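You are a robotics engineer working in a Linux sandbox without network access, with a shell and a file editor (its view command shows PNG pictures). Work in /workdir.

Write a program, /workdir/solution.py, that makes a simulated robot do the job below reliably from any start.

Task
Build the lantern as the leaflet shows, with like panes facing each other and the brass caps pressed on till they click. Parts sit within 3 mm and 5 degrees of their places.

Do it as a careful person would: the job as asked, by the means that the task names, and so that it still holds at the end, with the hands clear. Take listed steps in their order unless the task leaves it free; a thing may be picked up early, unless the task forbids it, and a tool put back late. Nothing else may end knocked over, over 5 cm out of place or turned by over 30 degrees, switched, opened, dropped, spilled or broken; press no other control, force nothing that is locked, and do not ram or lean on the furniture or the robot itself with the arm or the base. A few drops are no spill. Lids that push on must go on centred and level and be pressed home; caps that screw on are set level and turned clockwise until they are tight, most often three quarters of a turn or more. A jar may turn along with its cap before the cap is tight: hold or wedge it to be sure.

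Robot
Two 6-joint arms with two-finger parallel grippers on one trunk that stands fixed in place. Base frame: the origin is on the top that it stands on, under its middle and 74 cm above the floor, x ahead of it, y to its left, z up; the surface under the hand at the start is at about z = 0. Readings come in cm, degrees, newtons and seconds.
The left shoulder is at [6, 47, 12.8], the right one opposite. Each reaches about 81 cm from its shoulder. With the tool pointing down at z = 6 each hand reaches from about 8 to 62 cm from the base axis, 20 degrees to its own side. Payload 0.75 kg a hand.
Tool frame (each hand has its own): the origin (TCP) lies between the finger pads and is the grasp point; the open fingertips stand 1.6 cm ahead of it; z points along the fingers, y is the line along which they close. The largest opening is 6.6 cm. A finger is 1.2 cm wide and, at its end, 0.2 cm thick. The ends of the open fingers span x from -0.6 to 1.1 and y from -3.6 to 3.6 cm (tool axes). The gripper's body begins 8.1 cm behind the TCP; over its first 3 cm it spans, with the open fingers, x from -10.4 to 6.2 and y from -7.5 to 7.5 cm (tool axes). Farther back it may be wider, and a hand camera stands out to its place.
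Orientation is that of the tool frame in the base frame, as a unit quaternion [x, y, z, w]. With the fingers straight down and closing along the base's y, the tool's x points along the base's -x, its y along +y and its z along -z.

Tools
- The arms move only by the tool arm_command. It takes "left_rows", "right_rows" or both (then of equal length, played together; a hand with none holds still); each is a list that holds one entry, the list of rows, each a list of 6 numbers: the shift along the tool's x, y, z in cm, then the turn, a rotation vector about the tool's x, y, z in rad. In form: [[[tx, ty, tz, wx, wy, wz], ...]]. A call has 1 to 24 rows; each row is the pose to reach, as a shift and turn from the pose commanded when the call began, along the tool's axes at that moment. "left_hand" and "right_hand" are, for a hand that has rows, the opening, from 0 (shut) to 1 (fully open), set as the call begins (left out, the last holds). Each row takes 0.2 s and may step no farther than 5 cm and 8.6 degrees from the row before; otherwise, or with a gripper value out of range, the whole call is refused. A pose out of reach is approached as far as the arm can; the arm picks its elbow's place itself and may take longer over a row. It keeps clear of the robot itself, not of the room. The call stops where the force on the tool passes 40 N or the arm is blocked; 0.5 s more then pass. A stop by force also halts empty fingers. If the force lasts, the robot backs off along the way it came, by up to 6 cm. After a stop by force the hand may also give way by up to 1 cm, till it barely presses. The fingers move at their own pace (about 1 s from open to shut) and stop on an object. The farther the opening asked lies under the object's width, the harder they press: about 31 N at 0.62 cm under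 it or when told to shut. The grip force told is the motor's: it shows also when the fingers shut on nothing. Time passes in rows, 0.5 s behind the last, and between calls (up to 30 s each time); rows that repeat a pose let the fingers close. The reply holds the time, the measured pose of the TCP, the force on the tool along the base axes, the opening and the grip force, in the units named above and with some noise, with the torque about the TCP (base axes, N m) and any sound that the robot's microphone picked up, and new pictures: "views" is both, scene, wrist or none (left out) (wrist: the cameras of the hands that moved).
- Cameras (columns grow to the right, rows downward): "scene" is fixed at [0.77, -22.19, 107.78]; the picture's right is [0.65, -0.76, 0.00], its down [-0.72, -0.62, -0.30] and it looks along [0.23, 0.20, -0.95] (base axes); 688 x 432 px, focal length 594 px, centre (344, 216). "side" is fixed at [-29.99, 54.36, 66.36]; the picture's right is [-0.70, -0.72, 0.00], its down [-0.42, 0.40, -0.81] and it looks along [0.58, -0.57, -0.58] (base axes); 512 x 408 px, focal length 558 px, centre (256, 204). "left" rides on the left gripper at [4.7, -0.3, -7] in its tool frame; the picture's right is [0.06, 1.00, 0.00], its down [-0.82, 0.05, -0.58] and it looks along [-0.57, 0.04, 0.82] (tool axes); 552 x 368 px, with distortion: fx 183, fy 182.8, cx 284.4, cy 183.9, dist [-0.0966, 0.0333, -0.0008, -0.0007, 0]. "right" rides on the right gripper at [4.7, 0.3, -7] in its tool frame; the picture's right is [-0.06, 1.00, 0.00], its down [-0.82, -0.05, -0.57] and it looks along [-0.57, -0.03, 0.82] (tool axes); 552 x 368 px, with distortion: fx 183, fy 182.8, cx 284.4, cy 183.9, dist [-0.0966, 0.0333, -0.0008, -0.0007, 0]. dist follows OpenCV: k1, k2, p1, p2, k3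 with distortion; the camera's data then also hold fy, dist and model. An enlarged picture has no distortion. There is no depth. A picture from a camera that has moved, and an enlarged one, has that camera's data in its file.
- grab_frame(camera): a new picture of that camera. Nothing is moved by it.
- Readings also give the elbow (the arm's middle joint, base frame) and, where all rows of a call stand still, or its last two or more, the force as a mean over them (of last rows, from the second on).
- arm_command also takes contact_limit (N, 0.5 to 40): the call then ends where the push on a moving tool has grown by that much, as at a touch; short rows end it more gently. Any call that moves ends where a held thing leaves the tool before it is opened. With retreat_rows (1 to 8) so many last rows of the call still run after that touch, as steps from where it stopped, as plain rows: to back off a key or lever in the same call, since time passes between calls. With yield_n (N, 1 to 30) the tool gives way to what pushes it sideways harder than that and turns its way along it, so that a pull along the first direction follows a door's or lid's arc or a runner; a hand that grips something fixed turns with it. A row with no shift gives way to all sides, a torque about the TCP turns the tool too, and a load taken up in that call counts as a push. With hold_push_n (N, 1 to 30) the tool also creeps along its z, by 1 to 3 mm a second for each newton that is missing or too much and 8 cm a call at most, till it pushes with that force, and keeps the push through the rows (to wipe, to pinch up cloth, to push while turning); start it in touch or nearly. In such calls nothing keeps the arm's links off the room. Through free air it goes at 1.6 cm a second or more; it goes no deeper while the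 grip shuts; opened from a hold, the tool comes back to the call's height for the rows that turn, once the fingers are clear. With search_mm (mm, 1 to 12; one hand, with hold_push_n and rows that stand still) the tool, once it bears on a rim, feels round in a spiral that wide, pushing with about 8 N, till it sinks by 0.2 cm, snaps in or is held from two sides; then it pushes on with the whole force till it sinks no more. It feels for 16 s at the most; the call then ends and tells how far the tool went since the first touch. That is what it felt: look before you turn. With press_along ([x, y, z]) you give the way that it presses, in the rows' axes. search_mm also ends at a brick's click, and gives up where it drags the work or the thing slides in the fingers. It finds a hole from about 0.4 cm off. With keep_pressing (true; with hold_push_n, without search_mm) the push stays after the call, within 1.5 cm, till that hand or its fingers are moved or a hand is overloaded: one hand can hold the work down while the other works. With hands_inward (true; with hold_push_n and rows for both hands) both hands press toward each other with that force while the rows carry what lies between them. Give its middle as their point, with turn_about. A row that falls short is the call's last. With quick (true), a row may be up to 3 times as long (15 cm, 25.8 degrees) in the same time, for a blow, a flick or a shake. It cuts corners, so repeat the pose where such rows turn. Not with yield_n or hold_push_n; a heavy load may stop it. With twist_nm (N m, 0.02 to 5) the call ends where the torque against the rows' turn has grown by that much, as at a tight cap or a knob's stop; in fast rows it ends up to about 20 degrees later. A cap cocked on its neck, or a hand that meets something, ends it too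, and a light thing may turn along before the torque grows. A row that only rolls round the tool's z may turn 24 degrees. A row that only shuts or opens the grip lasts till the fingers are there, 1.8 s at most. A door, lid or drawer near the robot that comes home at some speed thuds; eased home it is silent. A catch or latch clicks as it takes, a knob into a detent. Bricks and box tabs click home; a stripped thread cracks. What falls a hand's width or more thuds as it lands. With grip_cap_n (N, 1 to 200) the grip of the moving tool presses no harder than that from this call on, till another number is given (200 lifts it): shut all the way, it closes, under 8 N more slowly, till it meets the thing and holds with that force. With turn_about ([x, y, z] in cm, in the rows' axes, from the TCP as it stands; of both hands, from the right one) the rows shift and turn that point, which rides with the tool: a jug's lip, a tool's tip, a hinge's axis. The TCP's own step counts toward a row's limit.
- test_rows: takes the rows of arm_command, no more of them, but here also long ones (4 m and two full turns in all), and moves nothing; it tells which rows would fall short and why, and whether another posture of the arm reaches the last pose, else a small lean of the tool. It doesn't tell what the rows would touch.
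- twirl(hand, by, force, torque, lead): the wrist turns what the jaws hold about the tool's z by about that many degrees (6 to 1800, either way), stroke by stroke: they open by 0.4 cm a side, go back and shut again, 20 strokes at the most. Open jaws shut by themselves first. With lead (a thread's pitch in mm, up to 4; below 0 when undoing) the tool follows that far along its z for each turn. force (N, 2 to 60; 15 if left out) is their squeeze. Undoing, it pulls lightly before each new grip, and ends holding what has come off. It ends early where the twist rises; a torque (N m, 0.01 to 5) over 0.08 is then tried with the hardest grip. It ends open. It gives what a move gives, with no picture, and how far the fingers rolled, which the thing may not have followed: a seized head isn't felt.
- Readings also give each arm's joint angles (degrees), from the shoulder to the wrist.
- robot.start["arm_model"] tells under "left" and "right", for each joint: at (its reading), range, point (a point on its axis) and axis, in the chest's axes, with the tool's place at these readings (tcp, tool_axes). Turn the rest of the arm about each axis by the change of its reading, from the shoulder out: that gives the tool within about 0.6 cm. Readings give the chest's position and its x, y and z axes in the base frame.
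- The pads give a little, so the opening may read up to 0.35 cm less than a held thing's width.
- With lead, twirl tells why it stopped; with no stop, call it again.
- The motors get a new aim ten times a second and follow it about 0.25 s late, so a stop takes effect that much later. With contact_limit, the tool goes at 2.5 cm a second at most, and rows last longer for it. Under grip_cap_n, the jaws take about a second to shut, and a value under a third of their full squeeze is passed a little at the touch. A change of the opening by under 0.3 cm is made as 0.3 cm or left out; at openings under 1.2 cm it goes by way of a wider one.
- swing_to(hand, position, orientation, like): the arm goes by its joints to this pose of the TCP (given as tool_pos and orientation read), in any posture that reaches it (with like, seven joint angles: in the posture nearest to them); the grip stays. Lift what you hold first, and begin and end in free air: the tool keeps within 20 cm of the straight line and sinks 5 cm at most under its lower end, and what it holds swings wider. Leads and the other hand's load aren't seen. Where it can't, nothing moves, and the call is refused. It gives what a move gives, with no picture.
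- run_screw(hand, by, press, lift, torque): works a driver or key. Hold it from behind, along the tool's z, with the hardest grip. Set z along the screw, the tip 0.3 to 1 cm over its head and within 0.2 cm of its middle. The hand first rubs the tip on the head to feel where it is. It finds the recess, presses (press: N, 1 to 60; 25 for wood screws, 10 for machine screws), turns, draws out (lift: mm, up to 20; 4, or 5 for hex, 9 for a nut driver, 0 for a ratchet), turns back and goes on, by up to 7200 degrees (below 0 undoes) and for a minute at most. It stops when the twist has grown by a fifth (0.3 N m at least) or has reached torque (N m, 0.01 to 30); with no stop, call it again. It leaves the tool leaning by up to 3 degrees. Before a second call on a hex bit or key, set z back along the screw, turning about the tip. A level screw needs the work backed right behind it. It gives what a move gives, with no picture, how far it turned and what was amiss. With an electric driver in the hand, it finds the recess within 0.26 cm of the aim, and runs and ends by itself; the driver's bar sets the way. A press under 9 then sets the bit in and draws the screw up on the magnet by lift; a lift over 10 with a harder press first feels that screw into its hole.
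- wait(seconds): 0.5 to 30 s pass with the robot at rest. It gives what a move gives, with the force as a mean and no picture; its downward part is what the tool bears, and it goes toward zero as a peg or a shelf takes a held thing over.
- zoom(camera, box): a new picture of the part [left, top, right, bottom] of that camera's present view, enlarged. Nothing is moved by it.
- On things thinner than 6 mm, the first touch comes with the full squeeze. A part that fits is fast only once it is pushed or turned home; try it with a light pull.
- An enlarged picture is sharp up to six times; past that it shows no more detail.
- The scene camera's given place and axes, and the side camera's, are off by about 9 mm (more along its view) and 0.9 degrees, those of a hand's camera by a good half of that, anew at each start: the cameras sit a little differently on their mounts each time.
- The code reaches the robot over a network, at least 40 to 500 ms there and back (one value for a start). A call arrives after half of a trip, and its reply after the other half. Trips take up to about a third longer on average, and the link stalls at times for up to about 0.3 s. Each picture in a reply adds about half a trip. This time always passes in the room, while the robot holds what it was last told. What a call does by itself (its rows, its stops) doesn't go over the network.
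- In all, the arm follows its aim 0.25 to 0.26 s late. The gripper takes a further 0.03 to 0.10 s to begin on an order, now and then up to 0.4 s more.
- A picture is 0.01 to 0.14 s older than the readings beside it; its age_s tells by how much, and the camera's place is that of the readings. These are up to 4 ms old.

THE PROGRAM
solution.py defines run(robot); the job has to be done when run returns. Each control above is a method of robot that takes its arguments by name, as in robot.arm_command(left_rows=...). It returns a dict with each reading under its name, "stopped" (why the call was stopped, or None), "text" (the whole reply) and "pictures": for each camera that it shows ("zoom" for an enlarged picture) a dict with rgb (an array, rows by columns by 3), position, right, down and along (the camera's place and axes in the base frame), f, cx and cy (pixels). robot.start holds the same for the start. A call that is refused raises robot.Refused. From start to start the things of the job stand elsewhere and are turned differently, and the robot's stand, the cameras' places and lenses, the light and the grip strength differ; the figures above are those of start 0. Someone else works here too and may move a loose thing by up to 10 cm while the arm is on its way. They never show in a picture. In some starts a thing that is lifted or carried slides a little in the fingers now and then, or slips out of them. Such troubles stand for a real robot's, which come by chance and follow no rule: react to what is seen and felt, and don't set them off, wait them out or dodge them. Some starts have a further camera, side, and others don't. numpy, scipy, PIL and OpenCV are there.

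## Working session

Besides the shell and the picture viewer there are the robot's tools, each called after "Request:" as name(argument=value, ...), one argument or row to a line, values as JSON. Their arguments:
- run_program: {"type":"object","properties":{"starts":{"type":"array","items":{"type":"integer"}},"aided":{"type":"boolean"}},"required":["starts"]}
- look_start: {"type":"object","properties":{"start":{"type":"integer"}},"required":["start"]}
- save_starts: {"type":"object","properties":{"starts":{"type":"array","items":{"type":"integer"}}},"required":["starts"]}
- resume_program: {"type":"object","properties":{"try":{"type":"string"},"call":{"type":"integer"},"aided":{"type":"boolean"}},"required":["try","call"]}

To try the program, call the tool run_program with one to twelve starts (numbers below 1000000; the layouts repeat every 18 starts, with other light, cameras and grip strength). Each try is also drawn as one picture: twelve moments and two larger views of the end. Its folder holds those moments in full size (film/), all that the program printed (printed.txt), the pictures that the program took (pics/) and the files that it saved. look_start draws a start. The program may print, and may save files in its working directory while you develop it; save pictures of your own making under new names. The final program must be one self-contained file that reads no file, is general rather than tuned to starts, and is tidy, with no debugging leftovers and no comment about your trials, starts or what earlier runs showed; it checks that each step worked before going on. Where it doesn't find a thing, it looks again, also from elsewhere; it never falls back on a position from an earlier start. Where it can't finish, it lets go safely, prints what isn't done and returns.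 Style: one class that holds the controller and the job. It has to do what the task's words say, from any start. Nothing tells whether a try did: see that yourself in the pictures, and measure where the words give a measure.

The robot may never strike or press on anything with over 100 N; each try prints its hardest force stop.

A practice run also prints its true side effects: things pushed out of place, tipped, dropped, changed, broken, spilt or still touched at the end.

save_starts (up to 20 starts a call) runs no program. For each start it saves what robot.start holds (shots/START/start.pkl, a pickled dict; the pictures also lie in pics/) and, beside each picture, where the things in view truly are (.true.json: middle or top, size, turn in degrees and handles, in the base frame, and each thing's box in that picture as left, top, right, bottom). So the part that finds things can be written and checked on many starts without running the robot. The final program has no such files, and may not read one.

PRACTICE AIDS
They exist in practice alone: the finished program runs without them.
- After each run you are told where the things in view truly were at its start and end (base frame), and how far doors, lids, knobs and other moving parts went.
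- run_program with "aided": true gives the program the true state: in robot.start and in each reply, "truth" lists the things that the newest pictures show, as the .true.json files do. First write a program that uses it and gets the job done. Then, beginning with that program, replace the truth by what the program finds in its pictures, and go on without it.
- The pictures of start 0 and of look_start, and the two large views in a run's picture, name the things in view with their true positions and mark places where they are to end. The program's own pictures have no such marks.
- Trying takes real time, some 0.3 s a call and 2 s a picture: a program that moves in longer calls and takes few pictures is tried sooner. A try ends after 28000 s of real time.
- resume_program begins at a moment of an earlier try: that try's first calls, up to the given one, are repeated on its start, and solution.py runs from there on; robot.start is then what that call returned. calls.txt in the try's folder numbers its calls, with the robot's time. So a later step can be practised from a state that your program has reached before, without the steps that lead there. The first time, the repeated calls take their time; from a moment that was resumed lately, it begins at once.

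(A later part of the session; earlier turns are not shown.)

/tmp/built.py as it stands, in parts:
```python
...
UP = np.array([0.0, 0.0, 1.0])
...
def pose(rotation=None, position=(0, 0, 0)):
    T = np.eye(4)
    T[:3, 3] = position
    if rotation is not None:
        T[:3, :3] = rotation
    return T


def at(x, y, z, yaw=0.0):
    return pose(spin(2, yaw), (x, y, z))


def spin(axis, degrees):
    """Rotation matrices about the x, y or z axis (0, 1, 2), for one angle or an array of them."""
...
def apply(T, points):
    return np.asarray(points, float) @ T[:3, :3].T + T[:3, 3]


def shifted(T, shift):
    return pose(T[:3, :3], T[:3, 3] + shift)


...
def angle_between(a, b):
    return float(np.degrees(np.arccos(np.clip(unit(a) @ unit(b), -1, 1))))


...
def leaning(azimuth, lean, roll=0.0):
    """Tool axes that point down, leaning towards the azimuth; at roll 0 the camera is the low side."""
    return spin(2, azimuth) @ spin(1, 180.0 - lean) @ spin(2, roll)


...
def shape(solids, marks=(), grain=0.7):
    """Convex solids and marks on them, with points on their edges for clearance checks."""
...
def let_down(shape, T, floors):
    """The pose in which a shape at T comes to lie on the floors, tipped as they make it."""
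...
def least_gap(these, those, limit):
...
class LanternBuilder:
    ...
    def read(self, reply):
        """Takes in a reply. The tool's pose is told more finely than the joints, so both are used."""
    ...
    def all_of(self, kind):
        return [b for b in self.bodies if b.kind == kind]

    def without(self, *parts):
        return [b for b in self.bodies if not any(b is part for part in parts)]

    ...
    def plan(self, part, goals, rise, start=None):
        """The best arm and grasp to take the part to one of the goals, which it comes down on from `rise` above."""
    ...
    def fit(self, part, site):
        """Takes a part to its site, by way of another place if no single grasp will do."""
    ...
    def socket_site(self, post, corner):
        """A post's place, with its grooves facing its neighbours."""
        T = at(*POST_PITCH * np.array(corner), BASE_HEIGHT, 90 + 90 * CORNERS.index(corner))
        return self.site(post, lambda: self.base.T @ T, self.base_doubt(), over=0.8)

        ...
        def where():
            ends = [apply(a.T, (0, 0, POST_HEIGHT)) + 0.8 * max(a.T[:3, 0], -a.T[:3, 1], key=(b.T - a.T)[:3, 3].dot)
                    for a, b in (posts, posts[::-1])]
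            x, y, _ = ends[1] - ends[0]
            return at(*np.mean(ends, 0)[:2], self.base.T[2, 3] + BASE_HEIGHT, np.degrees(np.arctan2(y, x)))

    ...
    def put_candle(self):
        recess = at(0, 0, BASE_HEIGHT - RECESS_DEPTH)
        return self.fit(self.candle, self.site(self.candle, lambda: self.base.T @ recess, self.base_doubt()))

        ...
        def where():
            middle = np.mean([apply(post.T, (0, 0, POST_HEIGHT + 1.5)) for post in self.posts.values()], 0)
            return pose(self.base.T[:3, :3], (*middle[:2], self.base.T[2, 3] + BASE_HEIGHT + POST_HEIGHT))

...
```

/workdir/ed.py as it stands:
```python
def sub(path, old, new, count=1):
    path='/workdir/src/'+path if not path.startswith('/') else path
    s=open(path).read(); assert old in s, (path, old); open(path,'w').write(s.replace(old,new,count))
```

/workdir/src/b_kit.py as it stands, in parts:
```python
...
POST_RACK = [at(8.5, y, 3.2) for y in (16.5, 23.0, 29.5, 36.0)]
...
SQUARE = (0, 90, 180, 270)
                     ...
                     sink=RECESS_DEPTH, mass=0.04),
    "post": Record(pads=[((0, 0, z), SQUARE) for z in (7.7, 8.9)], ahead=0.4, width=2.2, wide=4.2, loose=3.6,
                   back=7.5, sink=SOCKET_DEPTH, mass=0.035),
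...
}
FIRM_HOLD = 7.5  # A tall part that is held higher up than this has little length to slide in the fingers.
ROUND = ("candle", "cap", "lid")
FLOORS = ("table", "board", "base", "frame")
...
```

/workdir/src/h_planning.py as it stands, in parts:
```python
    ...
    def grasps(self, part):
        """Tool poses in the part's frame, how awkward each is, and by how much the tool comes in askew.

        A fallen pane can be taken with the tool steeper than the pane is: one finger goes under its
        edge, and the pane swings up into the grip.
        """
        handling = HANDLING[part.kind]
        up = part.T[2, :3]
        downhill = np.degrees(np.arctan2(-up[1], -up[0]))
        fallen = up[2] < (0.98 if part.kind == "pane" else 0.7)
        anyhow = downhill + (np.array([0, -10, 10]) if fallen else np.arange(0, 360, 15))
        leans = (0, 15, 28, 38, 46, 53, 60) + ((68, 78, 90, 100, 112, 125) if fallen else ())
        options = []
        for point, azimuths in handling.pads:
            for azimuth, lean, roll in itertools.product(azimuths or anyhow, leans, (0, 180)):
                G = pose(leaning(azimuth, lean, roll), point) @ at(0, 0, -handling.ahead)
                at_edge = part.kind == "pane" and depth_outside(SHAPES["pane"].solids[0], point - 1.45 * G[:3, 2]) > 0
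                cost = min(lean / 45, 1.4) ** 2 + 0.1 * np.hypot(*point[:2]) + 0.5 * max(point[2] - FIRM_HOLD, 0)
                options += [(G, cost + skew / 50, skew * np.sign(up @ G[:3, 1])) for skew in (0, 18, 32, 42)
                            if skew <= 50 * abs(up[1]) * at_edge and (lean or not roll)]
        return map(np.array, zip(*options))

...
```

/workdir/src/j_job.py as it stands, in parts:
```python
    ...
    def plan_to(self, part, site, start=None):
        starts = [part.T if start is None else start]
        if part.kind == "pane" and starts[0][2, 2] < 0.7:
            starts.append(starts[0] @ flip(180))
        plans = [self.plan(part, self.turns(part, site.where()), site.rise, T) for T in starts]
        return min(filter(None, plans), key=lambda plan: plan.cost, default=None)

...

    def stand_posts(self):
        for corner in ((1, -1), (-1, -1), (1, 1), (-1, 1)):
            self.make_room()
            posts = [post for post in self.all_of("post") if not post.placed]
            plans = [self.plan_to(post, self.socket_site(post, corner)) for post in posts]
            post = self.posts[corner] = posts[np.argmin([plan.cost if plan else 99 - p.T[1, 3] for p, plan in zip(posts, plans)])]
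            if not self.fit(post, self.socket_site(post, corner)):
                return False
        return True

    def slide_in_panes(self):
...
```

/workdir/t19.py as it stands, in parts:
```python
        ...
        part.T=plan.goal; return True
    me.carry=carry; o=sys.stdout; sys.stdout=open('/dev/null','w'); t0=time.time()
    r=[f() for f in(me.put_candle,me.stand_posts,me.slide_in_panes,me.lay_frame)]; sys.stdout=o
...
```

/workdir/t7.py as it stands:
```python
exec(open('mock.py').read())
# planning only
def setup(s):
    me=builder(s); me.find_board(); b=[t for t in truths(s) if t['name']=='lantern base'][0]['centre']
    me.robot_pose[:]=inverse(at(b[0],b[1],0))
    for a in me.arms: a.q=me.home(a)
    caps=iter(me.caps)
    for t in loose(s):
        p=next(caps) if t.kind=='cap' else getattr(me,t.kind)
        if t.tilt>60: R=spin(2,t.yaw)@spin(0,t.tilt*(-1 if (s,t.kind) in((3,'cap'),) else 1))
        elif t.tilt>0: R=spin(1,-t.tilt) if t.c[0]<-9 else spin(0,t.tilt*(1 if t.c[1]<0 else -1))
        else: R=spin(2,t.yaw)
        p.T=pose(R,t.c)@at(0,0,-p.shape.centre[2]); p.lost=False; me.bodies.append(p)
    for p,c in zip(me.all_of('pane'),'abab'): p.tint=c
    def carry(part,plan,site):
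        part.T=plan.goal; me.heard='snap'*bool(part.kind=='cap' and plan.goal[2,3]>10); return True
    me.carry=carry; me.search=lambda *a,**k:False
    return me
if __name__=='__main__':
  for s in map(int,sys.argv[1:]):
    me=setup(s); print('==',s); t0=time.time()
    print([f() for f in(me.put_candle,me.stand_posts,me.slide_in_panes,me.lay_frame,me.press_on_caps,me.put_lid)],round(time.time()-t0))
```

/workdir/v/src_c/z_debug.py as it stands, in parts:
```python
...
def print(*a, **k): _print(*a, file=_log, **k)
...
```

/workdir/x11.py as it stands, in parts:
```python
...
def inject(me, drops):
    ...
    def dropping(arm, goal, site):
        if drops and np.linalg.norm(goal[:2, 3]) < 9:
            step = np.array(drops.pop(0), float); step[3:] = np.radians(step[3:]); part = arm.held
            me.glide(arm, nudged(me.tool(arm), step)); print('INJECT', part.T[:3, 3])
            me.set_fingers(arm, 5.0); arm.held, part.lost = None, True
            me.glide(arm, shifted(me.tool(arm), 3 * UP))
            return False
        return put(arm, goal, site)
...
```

```bash
cd /workdir; cat > t20.py <<'E'
exec(open('t7.py').read().split("if __name__")[0])
rng=np.random.default_rng(2)
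for s in map(int,sys.argv[1:]):
    me=setup(s); out=[]
    def carry(part,plan,site):
        out.append('%s c%.1f lean%.0f->%s'%(plan.arm.name[0],plan.cost,angle_between(plan.grasp[:3,2],-UP),plan.goal[:2,3].round(0)))
        part.T=plan.goal; return True
    me.carry=carry; o=sys.stdout; null=open('/dev/null','w'); sys.stdout=null; me.put_candle(); sys.stdout=o
    floors=[b for b in me.bodies if b.kind in FLOORS]; posts=me.all_of('post')
    for k,corner in enumerate(((1, -1), (-1, -1), (1, 1), (-1, 1))):
        p=posts[k]; n=0
        while n<3:
            h=rng.uniform(0,360); p.T=let_down(p.shape,shifted(POST_RACK[k],(*rng.normal(size=2),0))@pose(spin(2,h)@spin(1,90)@spin(2,90*rng.integers(4)))@at(0,0,rng.uniform(1,4)),floors)
            if least_gap([p],me.without(p,*floors),1)<0: continue
            n+=1; out=[]; p.misses=[]; p.lost=False; T=p.T; t0=time.time(); sys.stdout=null
            r=me.fit(p,me.socket_site(p,corner)); sys.stdout=o
            print(s,k,apply(T,p.shape.centre).round(0),'h%.0f tilt%.0f'%(h,angle_between(T[:3,2],UP)),r,out,'%.0fs'%(time.time()-t0))
        p.T=me.socket_site(p,corner).where(); p.placed=True
E
(timeout 570 python3 t20.py 0 2 > /tmp/a.txt & timeout 570 python3 t20.py 14 7 > /tmp/b.txt; wait); cat /tmp/a.txt /tmp/b.txt
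```

```text
0 0 [ 7. 10.  5.] h262 tilt85 False [] 1s
0 0 [5. 9. 5.] h237 tilt84 False [] 1s
0 0 [ 1. 21.  5.] h152 tilt84 False [] 0s
0 1 [ 0. 30.  5.] h141 tilt90 False [] 1s
0 1 [ 9. 16.  4.] h279 tilt90 True ['r c2.4 lean53->[ 8. 16.]', 'l c0.2 lean15->[-5. -5.]'] 2s
0 1 [ 4. 13.  4.] h250 tilt87 True ['r c2.1 lean53->[-5. -5.]'] 0s
0 2 [ 6. 23.  4.] h245 tilt104 False [] 2s
0 2 [ 0. 27.  5.] h186 tilt90 False [] 3s
0 2 [ 1. 23.  5.] h221 tilt83 True ['l c1.0 lean28->[ 8. 16.]', 'l c0.2 lean15->[5. 5.]'] 3s
0 3 [ 5. 43.  3.] h122 tilt108 True ['l c2.6 lean53->[-5.  5.]'] 0s
0 3 [ 4. 27.  3.] h253 tilt94 False [] 3s
0 3 [ 4. 44.  2.] h139 tilt104 True ['l c2.5 lean100->[ 8. 36.]', 'l c0.1 lean0->[-5.  5.]'] 4s
2 0 [12. 24.  4.] h71 tilt100 False [] 1s
2 0 [14. 22.  3.] h41 tilt107 False [] 0s
2 0 [ 0. 17.  3.] h176 tilt97 False [] 1s
2 1 [ 8. 14.  4.] h270 tilt90 True ['r c2.3 lean60->[-5. -5.]'] 0s
2 1 [11. 30.  4.] h82 tilt92 False [] 1s
2 1 [17. 24.  2.] h4 tilt104 False [] 1s
2 2 [ 3. 31.  5.] h161 tilt86 False [] 1s
2 2 [ 1. 28.  5.] h188 tilt85 True ['l c2.3 lean38->[ 8. 16.]', 'l c0.5 lean28->[5. 5.]'] 2s
2 2 [-1. 31.  5.] h159 tilt90 False [] 2s
2 3 [17. 36.  2.] h346 tilt104 True ['l c2.6 lean100->[ 8. 36.]', 'l c0.2 lean15->[-5.  5.]'] 2s
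2 3 [11. 26.  3.] h277 tilt93 False [] 1s
2 3 [12. 33.  4.] h325 tilt110 True ['l c3.5 lean100->[ 8. 36.]', 'l c0.2 lean15->[-5.  5.]'] 1s
14 0 [ 7. 10.  5.] h262 tilt85 False [] 0s
14 0 [5. 9. 5.] h237 tilt84 False [] 0s
14 0 [ 1. 21.  5.] h152 tilt84 False [] 0s
14 1 [ 0. 30.  5.] h141 tilt90 False [] 1s
14 1 [ 9. 16.  4.] h279 tilt90 True ['l c3.8 lean90->[ 8. 16.]', 'l c0.5 lean28->[-5. -5.]'] 1s
14 1 [ 4. 13.  4.] h250 tilt87 True ['r c2.0 lean53->[-5. -5.]'] 0s
14 2 [ 6. 23.  4.] h245 tilt104 False [] 2s
14 2 [ 0. 27.  5.] h186 tilt90 False [] 2s
14 2 [ 1. 23.  5.] h221 tilt83 True ['l c1.0 lean28->[ 8. 16.]', 'l c0.5 lean28->[5. 5.]'] 2s
14 3 [ 5. 43.  3.] h122 tilt108 True ['l c1.8 lean53->[-5.  5.]'] 0s
14 3 [ 4. 27.  3.] h253 tilt94 False [] 2s
14 3 [ 4. 44.  2.] h139 tilt104 True ['l c2.1 lean53->[-5.  5.]'] 0s
7 0 [12. 24.  4.] h71 tilt100 False [] 1s
7 0 [14. 22.  3.] h41 tilt107 False [] 0s
7 0 [ 0. 17.  3.] h176 tilt97 True ['r c3.2 lean60->[ 8. 16.]', 'r c1.0 lean28->[ 5. -5.]'] 1s
7 1 [ 8. 14.  4.] h270 tilt90 True ['r c2.4 lean60->[-5. -5.]'] 0s
7 1 [11. 30.  4.] h82 tilt92 False [] 1s
7 1 [17. 24.  2.] h4 tilt104 False [] 1s
7 2 [ 3. 31.  5.] h161 tilt86 False [] 2s
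7 2 [ 1. 28.  5.] h188 tilt85 True ['l c2.3 lean38->[ 8. 16.]', 'l c0.2 lean15->[5. 5.]'] 3s
7 2 [-1. 31.  5.] h159 tilt90 False [] 2s
7 3 [17. 36.  2.] h346 tilt104 True ['l c2.5 lean90->[ 8. 36.]', 'l c0.2 lean15->[-5.  5.]'] 2s
7 3 [11. 26.  3.] h277 tilt93 False [] 1s
7 3 [12. 33.  4.] h325 tilt110 True ['l c3.5 lean100->[ 8. 36.]', 'l c0.2 lean15->[-5.  5.]'] 2s
```

```bash
cd /workdir; cat > /tmp/e.py <<'E'
from ed import sub
sub('b_kit.py','''    "post": Record(pads=[((0, 0, z), SQUARE) for z in (7.7, 8.9)], ahead=0.4,''','''    "post": Record(pads=[((0, 0, z), SQUARE) for z in (5.7, 7.5, 9.3)], ahead=0.4,''')
sub('h_planning.py','''                G = pose(leaning(azimuth, lean, roll), point) @ at(0, 0, -handling.ahead)
''','''                G = pose(leaning(azimuth, lean, roll), point) @ at(0, 0, -handling.ahead - 0.6 * (fallen and part.kind == "post"))
''')
sub('h_planning.py','''+ 0.5 * max(point[2] - FIRM_HOLD, 0)
''','''+ 0.4 * abs(point[2] - FIRM_HOLD) * (point[2] > 5)
''')
sub('b_kit.py','''FIRM_HOLD = 7.5  # A tall part that is held higher up than this has little length to slide in the fingers.''','''FIRM_HOLD = 7.4  # Where a tall part is best held: it has length to slide, and the hand stays above the rest.''')
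E
python3 /tmp/e.py
(timeout 570 python3 t20.py 0 2 > /tmp/a.txt & timeout 570 python3 t20.py 14 > /tmp/b.txt; wait); cat /tmp/a.txt /tmp/b.txt
```

```text
0 0 [ 7. 10.  5.] h262 tilt85 True ['r c1.3 lean46->[ 8. 16.]', 'l c2.0 lean28->[ 5. -5.]'] 1s
0 0 [5. 9. 5.] h237 tilt84 True ['r c1.9 lean53->[ 5. -5.]'] 0s
0 0 [ 1. 21.  5.] h152 tilt84 True ['l c1.1 lean38->[ 8. 16.]', 'l c2.0 lean28->[ 5. -5.]'] 1s
0 1 [ 0. 30.  5.] h141 tilt90 True ['l c3.5 lean60->[-5. -5.]'] 0s
0 1 [ 9. 16.  4.] h279 tilt90 True ['r c1.9 lean46->[ 8. 16.]', 'l c0.2 lean15->[-5. -5.]'] 3s
0 1 [ 4. 13.  4.] h250 tilt87 True ['r c1.7 lean53->[-5. -5.]'] 0s
0 2 [ 6. 23.  4.] h245 tilt104 True ['l c4.0 lean90->[ 8. 16.]', 'l c0.2 lean15->[5. 5.]'] 3s
0 2 [ 0. 27.  5.] h186 tilt90 True ['l c1.4 lean38->[5. 5.]'] 0s
0 2 [ 1. 23.  5.] h221 tilt83 True ['l c0.7 lean28->[ 8. 16.]', 'l c0.2 lean15->[5. 5.]'] 2s
0 3 [ 5. 43.  3.] h122 tilt108 True ['l c2.5 lean53->[-5.  5.]'] 0s
0 3 [ 4. 27.  3.] h253 tilt94 False [] 3s
0 3 [ 4. 44.  2.] h139 tilt104 True ['l c2.3 lean78->[ 8. 36.]', 'l c0.0 lean0->[-5.  5.]'] 4s
2 0 [12. 24.  4.] h71 tilt100 True ['l c1.9 lean46->[ 5. -5.]'] 0s
2 0 [14. 22.  3.] h41 tilt107 False [] 0s
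2 0 [ 0. 17.  3.] h176 tilt97 True ['r c2.5 lean53->[ 8. 16.]', 'r c4.0 lean60->[ 5. -5.]'] 1s
2 1 [ 8. 14.  4.] h270 tilt90 True ['r c2.1 lean60->[-5. -5.]'] 0s
2 1 [11. 30.  4.] h82 tilt92 False [] 1s
2 1 [17. 24.  2.] h4 tilt104 False [] 1s
2 2 [ 3. 31.  5.] h161 tilt86 True ['l c2.1 lean38->[ 8. 16.]', 'l c0.6 lean28->[5. 5.]'] 3s
2 2 [ 1. 28.  5.] h188 tilt85 True ['l c1.3 lean38->[ 8. 16.]', 'l c0.4 lean28->[5. 5.]'] 3s
2 2 [-1. 31.  5.] h159 tilt90 True ['l c1.9 lean38->[5. 5.]'] 0s
2 3 [17. 36.  2.] h346 tilt104 True ['l c2.4 lean100->[ 8. 36.]', 'l c0.2 lean15->[-5.  5.]'] 2s
2 3 [11. 26.  3.] h277 tilt93 False [] 1s
2 3 [12. 33.  4.] h325 tilt110 True ['l c2.8 lean100->[ 8. 36.]', 'l c0.2 lean15->[-5.  5.]'] 2s
14 0 [ 7. 10.  5.] h262 tilt85 False [] 1s
14 0 [5. 9. 5.] h237 tilt84 True ['r c1.9 lean53->[ 5. -5.]'] 0s
14 0 [ 1. 21.  5.] h152 tilt84 False [] 0s
14 1 [ 0. 30.  5.] h141 tilt90 True ['l c2.9 lean68->[-5. -5.]'] 0s
14 1 [ 9. 16.  4.] h279 tilt90 True ['l c3.1 lean90->[ 8. 16.]', 'l c0.4 lean28->[-5. -5.]'] 1s
14 1 [ 4. 13.  4.] h250 tilt87 True ['r c1.6 lean53->[-5. -5.]'] 0s
14 2 [ 6. 23.  4.] h245 tilt104 True ['l c4.3 lean90->[ 8. 16.]', 'l c0.4 lean15->[5. 5.]'] 3s
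14 2 [ 0. 27.  5.] h186 tilt90 True ['l c1.4 lean38->[5. 5.]'] 0s
14 2 [ 1. 23.  5.] h221 tilt83 True ['l c0.7 lean28->[ 8. 16.]', 'l c0.4 lean15->[5. 5.]'] 2s
14 3 [ 5. 43.  3.] h122 tilt108 True ['l c1.5 lean53->[-5.  5.]'] 0s
14 3 [ 4. 27.  3.] h253 tilt94 False [] 3s
14 3 [ 4. 44.  2.] h139 tilt104 True ['l c1.7 lean53->[-5.  5.]'] 0s
```

```bash
cd /workdir; cat > /tmp/e.py <<'E'
from ed import sub
sub('b_kit.py','for z in (5.7, 7.5, 9.3)], ahead=0.4,','for z in (5.7, 7.7, 8.9)], ahead=0.4,')
sub('b_kit.py','FIRM_HOLD = 7.4','FIRM_HOLD = 7.5')
sub('j_job.py','''            posts = [post for post in self.all_of("post") if not post.placed]
            plans = [self.plan_to(post, self.socket_site(post, corner)) for post in posts]
            post = self.posts[corner] = posts[np.argmin([plan.cost if plan else 99 - p.T[1, 3] for p, plan in zip(posts, plans)])]
            if not self.fit(post, self.socket_site(post, corner)):
                return False
        return True
''','''            plans = [(post, self.plan_to(post, self.socket_site(post, corner))) for post in posts if not post.placed]
            for post, _ in sorted(plans, key=lambda pair: pair[1].cost if pair[1] else 99 - pair[0].T[1, 3]):
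                if self.fit(post, self.socket_site(post, corner)):
                    self.posts[corner] = post
                    break
            else:
                return False
        return True
''')
sub('j_job.py','''    def stand_posts(self):
''','''    def stand_posts(self):
        posts = self.all_of("post")
''')
sub('/workdir/x11.py','''        if drops and np.linalg.norm(goal[:2, 3]) < 9:
            step = np.array(drops.pop(0), float);''','''        if drops and np.linalg.norm(goal[:2, 3]) < 9 and (step := drops.pop(0)):
            step = np.array(step, float);''')
E
python3 /tmp/e.py; echo "dict(what='slide_in_panes',drops=[(0,-2,-.8,15,0,0),None,(0,0,-.8,-15,0,0),None,(0,-2,-.8,15,0,0)])" > v/cfg; ./build.sh x11.py
```

```text
2150 solution.py
```

Request:
resume_program(
  try="036_start216",
  call=299,
  aided=true,
)

```text
start 216: the program ran to its end; ended at 965 s after 145 calls; force stops 0; side effects: none; picture: runs/038_start216/film.png
truly, at the start (base frame, cm): battery candle middle [31.7, 11.2, 4.4], turned 170.0 degrees; grooved post middle [37.0, 33.0, 8.8], turned -90.0 degrees; grooved post middle [37.0, 26.5, 8.8], turned -90.0 degrees; grooved post middle [37.0, 20.0, 8.8], turned -90.0 degrees; grooved post middle [37.0, 13.5, 8.8], turned -90.0 degrees; orange resin pane middle [36.0, -19.5, 6.6], turned 0.0 degrees; teal resin pane middle [36.0, -25.7, 6.6], turned 0.0 degrees; orange resin pane middle [36.0, -31.9, 6.6], turned 0.0 degrees; teal resin pane middle [36.0, -38.1, 6.6], turned 0.0 degrees; lantern top frame middle [23.0, 25.0, 3.0], turned -90.0 degrees; lantern lid middle [26.1, -19.9, 3.5], turned -175.0 degrees; brass cap middle [22.2, -40.4, 2.4], turned -150.0 degrees; brass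 cap middle [41.3, -44.7, 1.0], turned 62.0 degrees; brass cap middle [39.1, 6.7, 2.4], turned 16.0 degrees; brass cap middle [40.9, -2.8, 2.4], turned 50.0 degrees; lantern base middle [28.5, -3.0, 2.9], turned -90.0 degrees
truly, at the end (base frame, cm): battery candle middle [28.5, -3.1, 5.5], turned -5.0 degrees; grooved post middle [23.5, 2.0, 9.8], turned -90.0 degrees; grooved post middle [33.5, 2.0, 9.8], turned 180.0 degrees; grooved post middle [33.5, -8.0, 9.8], turned 90.0 degrees; grooved post middle [23.5, -8.0, 9.8], turned 0.0 degrees; orange resin pane middle [28.5, 2.0, 9.4], turned 0.0 degrees; teal resin pane middle [33.5, -2.9, 9.4], turned -90.0 degrees; orange resin pane middle [28.6, -8.0, 9.4], turned -180.0 degrees; teal resin pane middle [23.5, -2.9, 9.4], turned -90.0 degrees; lantern top frame middle [23.0, 25.0, 3.0], turned -90.0 degrees; lantern lid middle [26.1, -19.9, 3.5], turned -175.0 degrees; brass cap middle [22.2, -40.4, 2.4], turned -150.0 degrees; brass cap middle [41.3, -44.7, 1.0], turned 62.0 degrees; brass cap middle [39.1, 6.7, 2.4], turned 16.0 degrees; brass cap middle [10.5, -20.8, 1.0], turned -134.0 degrees; red t-shirt middle [56.8, 37.7, 3.1], its own corners (two of the hem, then the upper outer ends) [[64.5, 38.4, 0.1], [57.3, 37.4, 0.1], [51.7, 47.8, 0.1], [62.2, 30.2, 0.1]], the middle of its top edge [48.3, 40.1, 0.5], 20% lying open
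True
[([28.5, 2.0, 9.4], 0.0, 0), ([33.5, -2.9, 9.4], -90.0, 0), ([28.6, -8.0, 9.4], -180.0, 180), ([23.5, -2.9, 9.4], -90.0, 0)]
[] snaps 0 cpu 59
```

```bash
cd /workdir; ls; ls runs | tail -20; cat runs/038_start216/log.txt | head -150
```

```text
__pycache__
build.sh
dev.py
dump.py
ed.py
ev.sh
ex1.py
ex2.py
ex3.py
ex4.py
exlib.py
fitk.py
fr.py
geo0.py
kin0.py
lg.sh
meas.py
mock.py
pics
pnp1.py
pv.py
runs
sheet.py
shots
solution.py
src
start0
t1.py
t10.py
t11.py
t12.py
t13.py
t14.py
t15.py
t16.py
t17.py
t18.py
t19.py
t2.py
t20.py
t3.py
t4.py
t5.py
t6.py
t7.py
t8.py
t9.py
v
vis0.py
x1.py
x10.py
x11.py
x2.py
x3.py
x4.py
x5.py
x6.py
x7.py
x8.py
x9.py
032_start119
033_start206
033_start207
033_start208
034_start207
035_start119
036_start209
036_start210
036_start211
036_start212
036_start213
036_start214
036_start215
036_start216
036_start217
036_start218
036_start219
036_start220
037_start216
038_start216
RESUMED 037_start216 299
STATE 299 t=0
  <fit> t=0..0 cpu 0.0 -> True
STATE 299 t=0
FIT pane [  7.5 -22.7   1.4] ('right', np.float64(0.33), array([-0.26,  0.  , -0.97]), array([ 0.97, -0.  , -0.26]))
  <travel> t=0..652 cpu 0.3 -> True
  [1] t=652 right 0.58/1027 d0.07 | pane 0.76/72 [ 0.02  0.02 -0.    0.09  0.07  0.  ]
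      truth pane [  7.5 -22.7   6.6] yaw 0.0 tilt 0 | est [  7.52 -22.69   6.6 ] yaw 0.0 tilt 0.1
   inspect pane 0.76 0.71
  <settle> t=652..654 cpu 0.0 -> 0.04668291788374309
  <settle> t=654..657 cpu 0.0 -> 0.07794724308622737
   shut 0.51
  <take> t=0..659 cpu 0.8 -> True
INJECT [  7.52 -22.4    4.17]
  <post_hand> t=668..671 cpu 0.5 -> True
  [2] t=671 scene 0.63/1148 d0.38 right 0.61/982 d0.07 | 
   likeliest pane 5 score 0.83 tint 0.43 [  7.46 -24.39   7.15] [ 0.   -0.37  0.93] ['scene', 'right']
   likeliest pane 1 score 0.83 tint 0.43 [  7.46 -24.38   7.15] [ 0.   -0.37  0.93] ['scene', 'right']
  <examine> t=668..671 cpu 2.5 -> True
  <search> t=668..671 cpu 2.5 -> True
FIT pane [  7.45 -22.46   2.32] ('right', np.float64(1.75), array([ 0.26,  0.  , -0.97]), array([0.97, 0.  , 0.26]))
  <travel> t=671..682 cpu 0.2 -> True
  [5] t=682 right 0.58/831 d0.03 | pane 0.69/75 [-0.02  0.01  0.    0.1  -0.1   0.24]
      truth pane [  7.5 -24.5   7.3] yaw 0.0 tilt 22 | est [  7.44 -24.38   7.15] yaw -179.7 tilt 21.8
   inspect pane 0.69 0.82
  <settle> t=682..684 cpu 0.0 -> 0.07204907286867705
  <settle> t=684..687 cpu 0.0 -> 0.02638321576709803
   shut 0.78
  <take> t=671..689 cpu 0.6 -> True
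  <travel> t=692..700 cpu 0.2 -> True
  <post_hand> t=700..703 cpu 0.4 -> True
  [6] t=703 left 0.59/1037 d0.18 right 0.67/920 d0.06 scene 0.70/894 d0.31 | pane 0.69/487 [ 0.22  0.23  0.26  0.4  -0.96 -1.34] base 0.67/91 [ 0.01 -0.03 -0.    0.   -0.   -0.05] post 0.63/325 [-0.01 -0.02 -0.    0.09  0.23  0.04] post 0.72/315 [ 0.    0.   -0.01  0.02  0.03  0.27]
      truth pane [ 5.1  0.2 23. ] yaw -91.0 tilt 2 | est [ 5.21  0.27 23.21] yaw 88.7 tilt 1.3
  <settle> t=703..707 cpu 0.0 -> 0.14052816996146958
  <settle> t=707..709 cpu 0.0 -> 0.08648937757620824
  [7] t=709 left 0.59/1075 d0.21 right 0.68/1002 d0.09 scene 0.69/928 d0.25 | pane 0.71/511 [ 0.05 -0.02 -0.04 -0.05 -0.01  0.  ] base 0.69/132 [-0.01  0.   -0.    0.   -0.    0.01] post 0.62/358 [ 0.    0.   -0.01 -0.05  0.04 -0.04] post 0.74/343 [-0.01 -0.01 -0.    0.07  0.07 -0.17]
      truth pane [ 5.1 -0.1 20.4] yaw -90.0 tilt 0 | est [ 5.14 -0.06 20.53] yaw 90.4 tilt 0.3
  <settle> t=709..712 cpu 0.0 -> 0.046259874316329955
   entered [-0.01 -0.05 -1.07] [11.3 16.9  7.1]
  [8] t=721 left 0.59/765 d0.16 right 0.65/951 d0.06 | pane 0.74/96 [-0.05 -0.11 -0.17 -0.68 -0.07 -0.13] base 0.59/112 [-0.01  0.03 -0.    0.   -0.   -0.  ] post 0.58/187 [-0.02 -0.01  0.    0.15 -0.05  0.56] post 0.70/308 [-0.    0.01  0.01 -0.02  0.15 -0.24]
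      truth pane [5.  0.  9.4] yaw -90.0 tilt 0 | est [5.06 0.03 9.38] yaw 89.8 tilt 0.5
   down [ 0.03 -0.   -0.03] [ 5.8  5.4 15.1]
  <put> t=692..721 cpu 4.4 -> True
  [9] t=728 left 0.59/1058 d0.10 right 0.64/983 d0.05 | pane 0.65/85 [-0.    0.   -0.08  0.06 -0.04 -0.22] base 0.57/149 [ 0.   -0.03 -0.    0.   -0.   -0.07] post 0.59/256 [-0.01 -0.01 -0.    0.03  0.01 -0.01] post 0.68/238 [-0.01 -0.01  0.01  0.04 -0.11 -0.09]
      truth pane [5.  0.1 9.4] yaw -90.0 tilt 0 | est [ 5.04 -0.02  9.33] yaw 89.8 tilt 0.1
   sits pane 0.65 [ 0.01  0.01 -0.08  0.06 -0.04 -0.36]
  <sits> t=728..728 cpu 0.8 -> True
  <fit> t=0..728 cpu 10.4 -> True
STATE 342 t=728
FIT pane [  7.5 -28.9   1.4] ('right', np.float64(0.08), array([ 0.,  0., -1.]), array([-1.,  0., -0.]))
  <travel> t=728..737 cpu 0.3 -> True
  [10] t=737 right 0.53/498 d0.12 | pane 0.67/63 [-0.02 -0.04 -0.    0.04 -0.04  0.22]
      truth pane [  7.5 -28.9   6.6] yaw 0.0 tilt 0 | est [  7.48 -28.94   6.6 ] yaw 0.2 tilt 0.1
   inspect pane 0.67 0.94
  <settle> t=737..739 cpu 0.0 -> 0.06246410843193762
  <settle> t=739..742 cpu 0.0 -> 0.04210743723222833
   shut 0.51
  <take> t=728..743 cpu 0.5 -> True
INJECT [  7.67 -30.79   4.41]
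  <post_hand> t=752..755 cpu 0.5 -> True
  [11] t=755 scene 0.57/938 d0.39 right 0.60/280 d0.06 | 
   likeliest pane 5 score 0.95 tint 0.95 [  7.98 -28.44   3.15] [ 0.08 -1.    0.02] ['scene', 'right']
   likeliest pane 1 score 0.92 tint 0.95 [  8.   -28.44   3.16] [ 0.08 -1.    0.02] ['scene', 'right']
  <examine> t=752..755 cpu 2.4 -> True
  <search> t=752..755 cpu 2.4 -> True
FIT pane [  7.58 -23.26   3.05] None
DRAG [  8.   -28.44   3.16] [ 12.   -28.44   3.3 ] right [np.float64(3.35), np.float64(3.62), np.float64(3.21), np.float64(3.56)]
  <travel> t=755..787 cpu 0.2 -> True
  <settle> t=787..789 cpu 0.0 -> 0.023246698707770783
   stroke [-0.06 -0.4   0.  ] [ 12.06 -28.04   3.69] [-3.1  1.7 15.7]
  <post_hand> t=803..807 cpu 0.5 -> True
  <post_hand> t=807..807 cpu 0.3 -> True
  [14] t=807 right 0.48/202 d0.18 left 0.62/1009 d0.16 | 
   likeliest pane 5 score 0.83 tint 0.97 [ 12.   -27.86   3.41] [ 0.07 -1.   -0.01] ['right', 'left']
   likeliest pane 1 score 0.81 tint 0.97 [ 12.   -27.86   3.41] [ 0.07 -1.   -0.01] ['right', 'left']
  <examine> t=803..807 cpu 2.8 -> True
  <search> t=803..807 cpu 2.8 -> True
FIT pane [ 11.61 -22.68   3.47] ('right', np.float64(2.99), array([-0.26,  0.  , -0.97]), array([ 0.97, -0.  , -0.26]))
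  <travel> t=807..820 cpu 0.5 -> True
  [17] t=820 right 0.56/912 d0.11 | pane 0.51/107 [ 0.02 -0.35 -0.02  0.58 -0.14 -0.24]
      truth pane [ 12.  -28.2   3.3] yaw 4.0 tilt 90 | est [ 12.   -28.21   3.35] yaw 4.0 tilt 91.2
   inspect pane 0.51 0.94
  <settle> t=820..822 cpu 0.0 -> 0.11025932314158146
  <settle> t=822..825 cpu 0.0 -> 0.015592770323721658
   shut 1.33
  <take> t=807..826 cpu 1.0 -> True
  <travel> t=831..841 cpu 0.5 -> True
  <post_hand> t=841..841 cpu 0.4 -> True
  [18] t=841 left 0.68/873 d0.12 right 0.60/1118 d0.11 scene 0.70/938 d0.29 | pane 0.69/372 [ 0.85 -0.17 -0.06 -0.75 -4.58 -0.72] base 0.67/81 [ 0.03  0.01  0.   -0.    0.   -0.07] post 0.69/452 [ 0.01  0.    0.01 -0.04  0.18  0.08] post 0.68/333 [ 0.01 -0.   -0.01 -0.08  0.01 -0.24]
      truth pane [ 0.3 -5.  23. ] yaw 179.0 tilt 175 | est [ 0.38 -5.06 23.14] yaw 179.2 tilt 4.9
  <settle> t=841..845 cpu 0.0 -> 0.12675601674957626
  <settle> t=845..847 cpu 0.0 -> 0.058485603918550365
  [19] t=847 left 0.68/950 d0.14 right 0.62/1110 d0.07 scene 0.68/926 d0.19 | pane 0.66/474 [-0.03 -0.05  0.01 -0.09  0.05 -0.29] base 0.67/91 [-0.    0.    0.   -0.    0.   -0.08] post 0.71/500 [-0.   -0.    0.   -0.03  0.02  0.23] post 0.67/351 [ 0.    0.01 -0.01  0.06 -0.01 -0.2 ]
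      truth pane [-0.1 -5.1 20.5] yaw -180.0 tilt 180 | est [ 0.01 -5.14 20.63] yaw 179.7 tilt 0.1
  <settle> t=847..850 cpu 0.0 -> 0.049063323780238643
   entered [ 0.01  0.02 -1.01] [ 6.4 14.6  5.8]
  [20] t=859 left 0.62/892 d0.10 right 0.61/815 d0.13 scene 0.69/1289 d0.33 | pane 0.59/112 [-0.06  0.01 -0.24 -0.07  0.35  0.3 ] base 0.66/221 [-0.   -0.04 -0.    0.01  0.    0.01] post 0.67/486 [ 0.01 -0.02  0.   -0.06 -0.05  0.69] post 0.68/370 [-0.01  0.04  0.01 -0.44 -0.06  0.31]
      truth pane [ 0.1 -4.9  9.4] yaw -180.0 tilt 180 | est [ 0.08 -4.93  9.3 ] yaw -179.7 tilt 0.3
   down [ 0.03  0.07 -0.11] [ 0.7  3.5 12.4]
  <put> t=831..859 cpu 4.9 -> True
  [21] t=867 left 0.64/1038 d0.11 right 0.63/1120 d0.10 | pane 0.70/92 [ 0.   -0.01 -0.13 -0.03 -0.25 -0.19] base 0.59/186 [-0.    0.02  0.    0.    0.    0.06] post 0.67/280 [ 0.   -0.   -0.    0.03  0.07 -0.02] post 0.67/213 [-0.   -0.01 -0.01  0.19  0.04 -0.41]
      truth pane [ 0.1 -5.   9.4] yaw -180.0 tilt 180 | est [ 0.01 -4.99  9.27] yaw -179.6 tilt 0.3
   sits pane 0.70 [-0.01  0.01 -0.13 -0.03 -0.25  0.02]
  <sits> t=867..867 cpu 0.9 -> True
  <fit> t=728..867 cpu 38.1 -> True
STATE 397 t=867
FIT pane [  7.5 -35.1   1.4] ('right', np.float64(0.09), array([ 0.,  0., -1.]), array([-1.,  0., -0.]))
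  <travel> t=867..872 cpu 0.1 -> True
  [22] t=872 right 0.50/340 d0.08 | pane 0.62/63 [-0.04  0.01 -0.   -0.05 -0.1   0.18]
      truth pane [  7.5 -35.1   6.6] yaw 0.0 tilt 0 | est [  7.45 -35.08   6.6 ] yaw 0.2 tilt 0.1
   inspect pane 0.62 0.94
  <settle> t=872..875 cpu 0.0 -> 0.03397949109843569
  <settle> t=875..878 cpu 0.0 -> 0.06801257671061967
   shut 0.51
  <take> t=867..880 cpu 0.5 -> True
INJECT [  7.44 -35.06   4.33]
  <post_hand> t=889..894 cpu 0.7 -> True
  [23] t=894 scene 0.53/754 d0.24 right 0.43/140 d0.02 | 
   likeliest pane 5 score 1.02 tint 0.94 [  7.45 -35.48   6.49] [ 0.   -0.09  1.  ] ['scene', 'right']
   likeliest pane 1 score 1.02 tint 0.94 [  7.45 -35.48   6.49] [ 0.   -0.09  1.  ] ['scene', 'right']
  <examine> t=889..894 cpu 2.7 -> True
  <search> t=889..894 cpu 2.7 -> True
FIT pane [  7.45 -35.02   1.31] ('right', np.float64(0.76), array([-0.,  0., -1.]), array([ 1., -0., -0.]))
  <travel> t=894..905 cpu 0.2 -> True
  [26] t=905 right 0.60/600 d0.07 | pane 0.81/62 [-0.03  0.01 -0.   -0.06 -0.03  0.11]
      truth pane [  7.5 -35.5   6.6] yaw 0.0 tilt 5 | est [  7.42 -35.46   6.49] yaw -0.0 tilt 5.0
   inspect pane 0.81 0.94
  <settle> t=905..908 cpu 0.0 -> 0.05813850291157993
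  <settle> t=908..910 cpu 0.0 -> 0.014025197480217145
   shut 0.51
  <take> t=894..912 cpu 0.7 -> True
  <travel> t=914..922 cpu 0.3 -> True
  <post_hand> t=922..925 cpu 0.6 -> True
  [27] t=925 left 0.70/541 d0.07 right 0.68/955 d0.09 scene 0.70/1024 d0.31 | pane 0.74/382 [ 0.03 -0.02  0.31  0.37  0.07  0.12] base 0.68/75 [-0.01  0.02 -0.   -0.   -0.   -0.01] post 0.70/317 [-0.01 -0.01  0.    0.01 -0.12  0.25] post 0.71/255 [ 0.01 -0.   -0.   -0.05 -0.16  0.11]
      truth pane [-5.1  0.  23.1] yaw -90.0 tilt 0 | est [-5.05 -0.03 23.27] yaw -89.9 tilt 0.6
  <settle> t=925..930 cpu 0.0 -> 0.041606335960031826
  <settle> t=930..932 cpu 0.0 -> 0.10248609736457544
  [28] t=932 left 0.69/591 d0.05 right 0.70/941 d0.10 scene 0.71/1108 d0.30 | pane 0.70/404 [ 0.03  0.03 -0.19 -0.02 -0.17 -0.03] base 0.68/80 [ 0.01  0.   -0.    0.   -0.    0.01] post 0.73/358 [ 0.   -0.01  0.01 -0.04 -0.01  0.  ] post 0.75/273 [ 0.01 -0.01  0.01  0.02 -0.08  0.04]
      truth pane [-5.   0.1 20.4] yaw -90.0 tilt 0 | est [-4.94  0.05 20.41] yaw -90.1 tilt 0.3
  <settle> t=932..936 cpu 0.0 -> 0.055638021072548914
   entered [ 0.06  0.04 -0.99] [ 6.9 17.6  7.1]
  [29] t=944 right 0.66/738 d0.12 | pane 0.83/52 [-0.    0.04  0.03  0.32 -0.05  0.06] base 0.57/45 [-0.02 -0.01 -0.    0.   -0.   -0.03] post 0.74/144 [ 0.   -0.01 -0.   -0.01 -0.05 -0.38] post 0.65/55 [ 0.    0.    0.   -0.02 -0.04  0.31]
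      truth pane [-5.   0.1  9.4] yaw -90.0 tilt 0 | est [-4.96  0.04  9.47] yaw -89.9 tilt 0.6
   down [0.03 0.16 0.06] [ 2.4  5.8 12.1]
  <put> t=914..944 cpu 4.2 -> True
  [30] t=951 left 0.63/805 d0.09 right 0.70/894 d0.09 | pane 0.81/91 [ 0.01 -0.   -0.15 -0.09  0.1   0.19] base 0.57/89 [ 0.02  0.    0.    0.    0.   -0.01] post 0.66/205 [-0.01  0.   -0.   -0.02  0.05 -0.25] post 0.69/240 [-0.01  0.02  0.   -0.19  0.04  0.99]
      truth pane [-5.   0.1  9.4] yaw -90.0 tilt 0 | est [-4.96 -0.05  9.26] yaw -89.9 tilt 0.1
   sits pane 0.81 [ 0.01 -0.03 -0.15 -0.09  0.1   0.26]
  <sits> t=951..951 cpu 0.9 -> True
  <fit> t=867..951 cpu 9.5 -> True
```

```bash
cd /workdir; wc -l src/*; cat build.sh; cat ev.sh; cat lg.sh
```

```text
   218 src/a_geometry.py
   110 src/b_kit.py
   247 src/c_edges.py
   136 src/d_arm.py
   260 src/e_control.py
   210 src/f_looking.py
   164 src/g_finding.py
   129 src/h_planning.py
   257 src/i_handling.py
   252 src/j_job.py
     4 src/y_run.py
   140 src/z_debug.py
  2127 total
#!/bin/bash
# build.sh [experiment file]: dev build; build.sh final: the clean program
cd /workdir
if [ "$1" = final ]; then cat src/[a-y]_*.py | grep -v '#D$' > solution.py; else cat src/[a-y]_*.py src/z_debug.py $1 > solution.py; fi
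python3 -m py_compile solution.py && wc -l solution.py
#!/bin/bash
# unusual events of runs
for d in "$@"; do echo "== $d"; grep -E '^(FIT|REARR|Not|Trace)|!!|<(take|put|sits|search|fit)>.*False|Error' $d/log.txt | grep -v -E "None \['heard: snap'\]" | sed -E 's/np.float64//; s/array//g; s/ +/ /g; s/cpu [0-9.]+ //' | awk '/^FIT/{last=$2; next} /!!/{print "  ["last"]" substr($0,1,95); next} {print "  ["last"]" substr($0,1,60)}'; done
#!/bin/bash
# brief log
grep -E '^(FIT|REARR|Not|The l|Trace)|!!|<(take|put|sits|search|fit)>.*False|<search>|press [0-9]|Error' $1/log.txt | sed -E 's/np.float64//; s/array//g; s/ +/ /g' | awk '/^FIT/{print substr($0,1,58); next} /!!/{print substr($0,1,110); next} {print substr($0,1,110)}'
```

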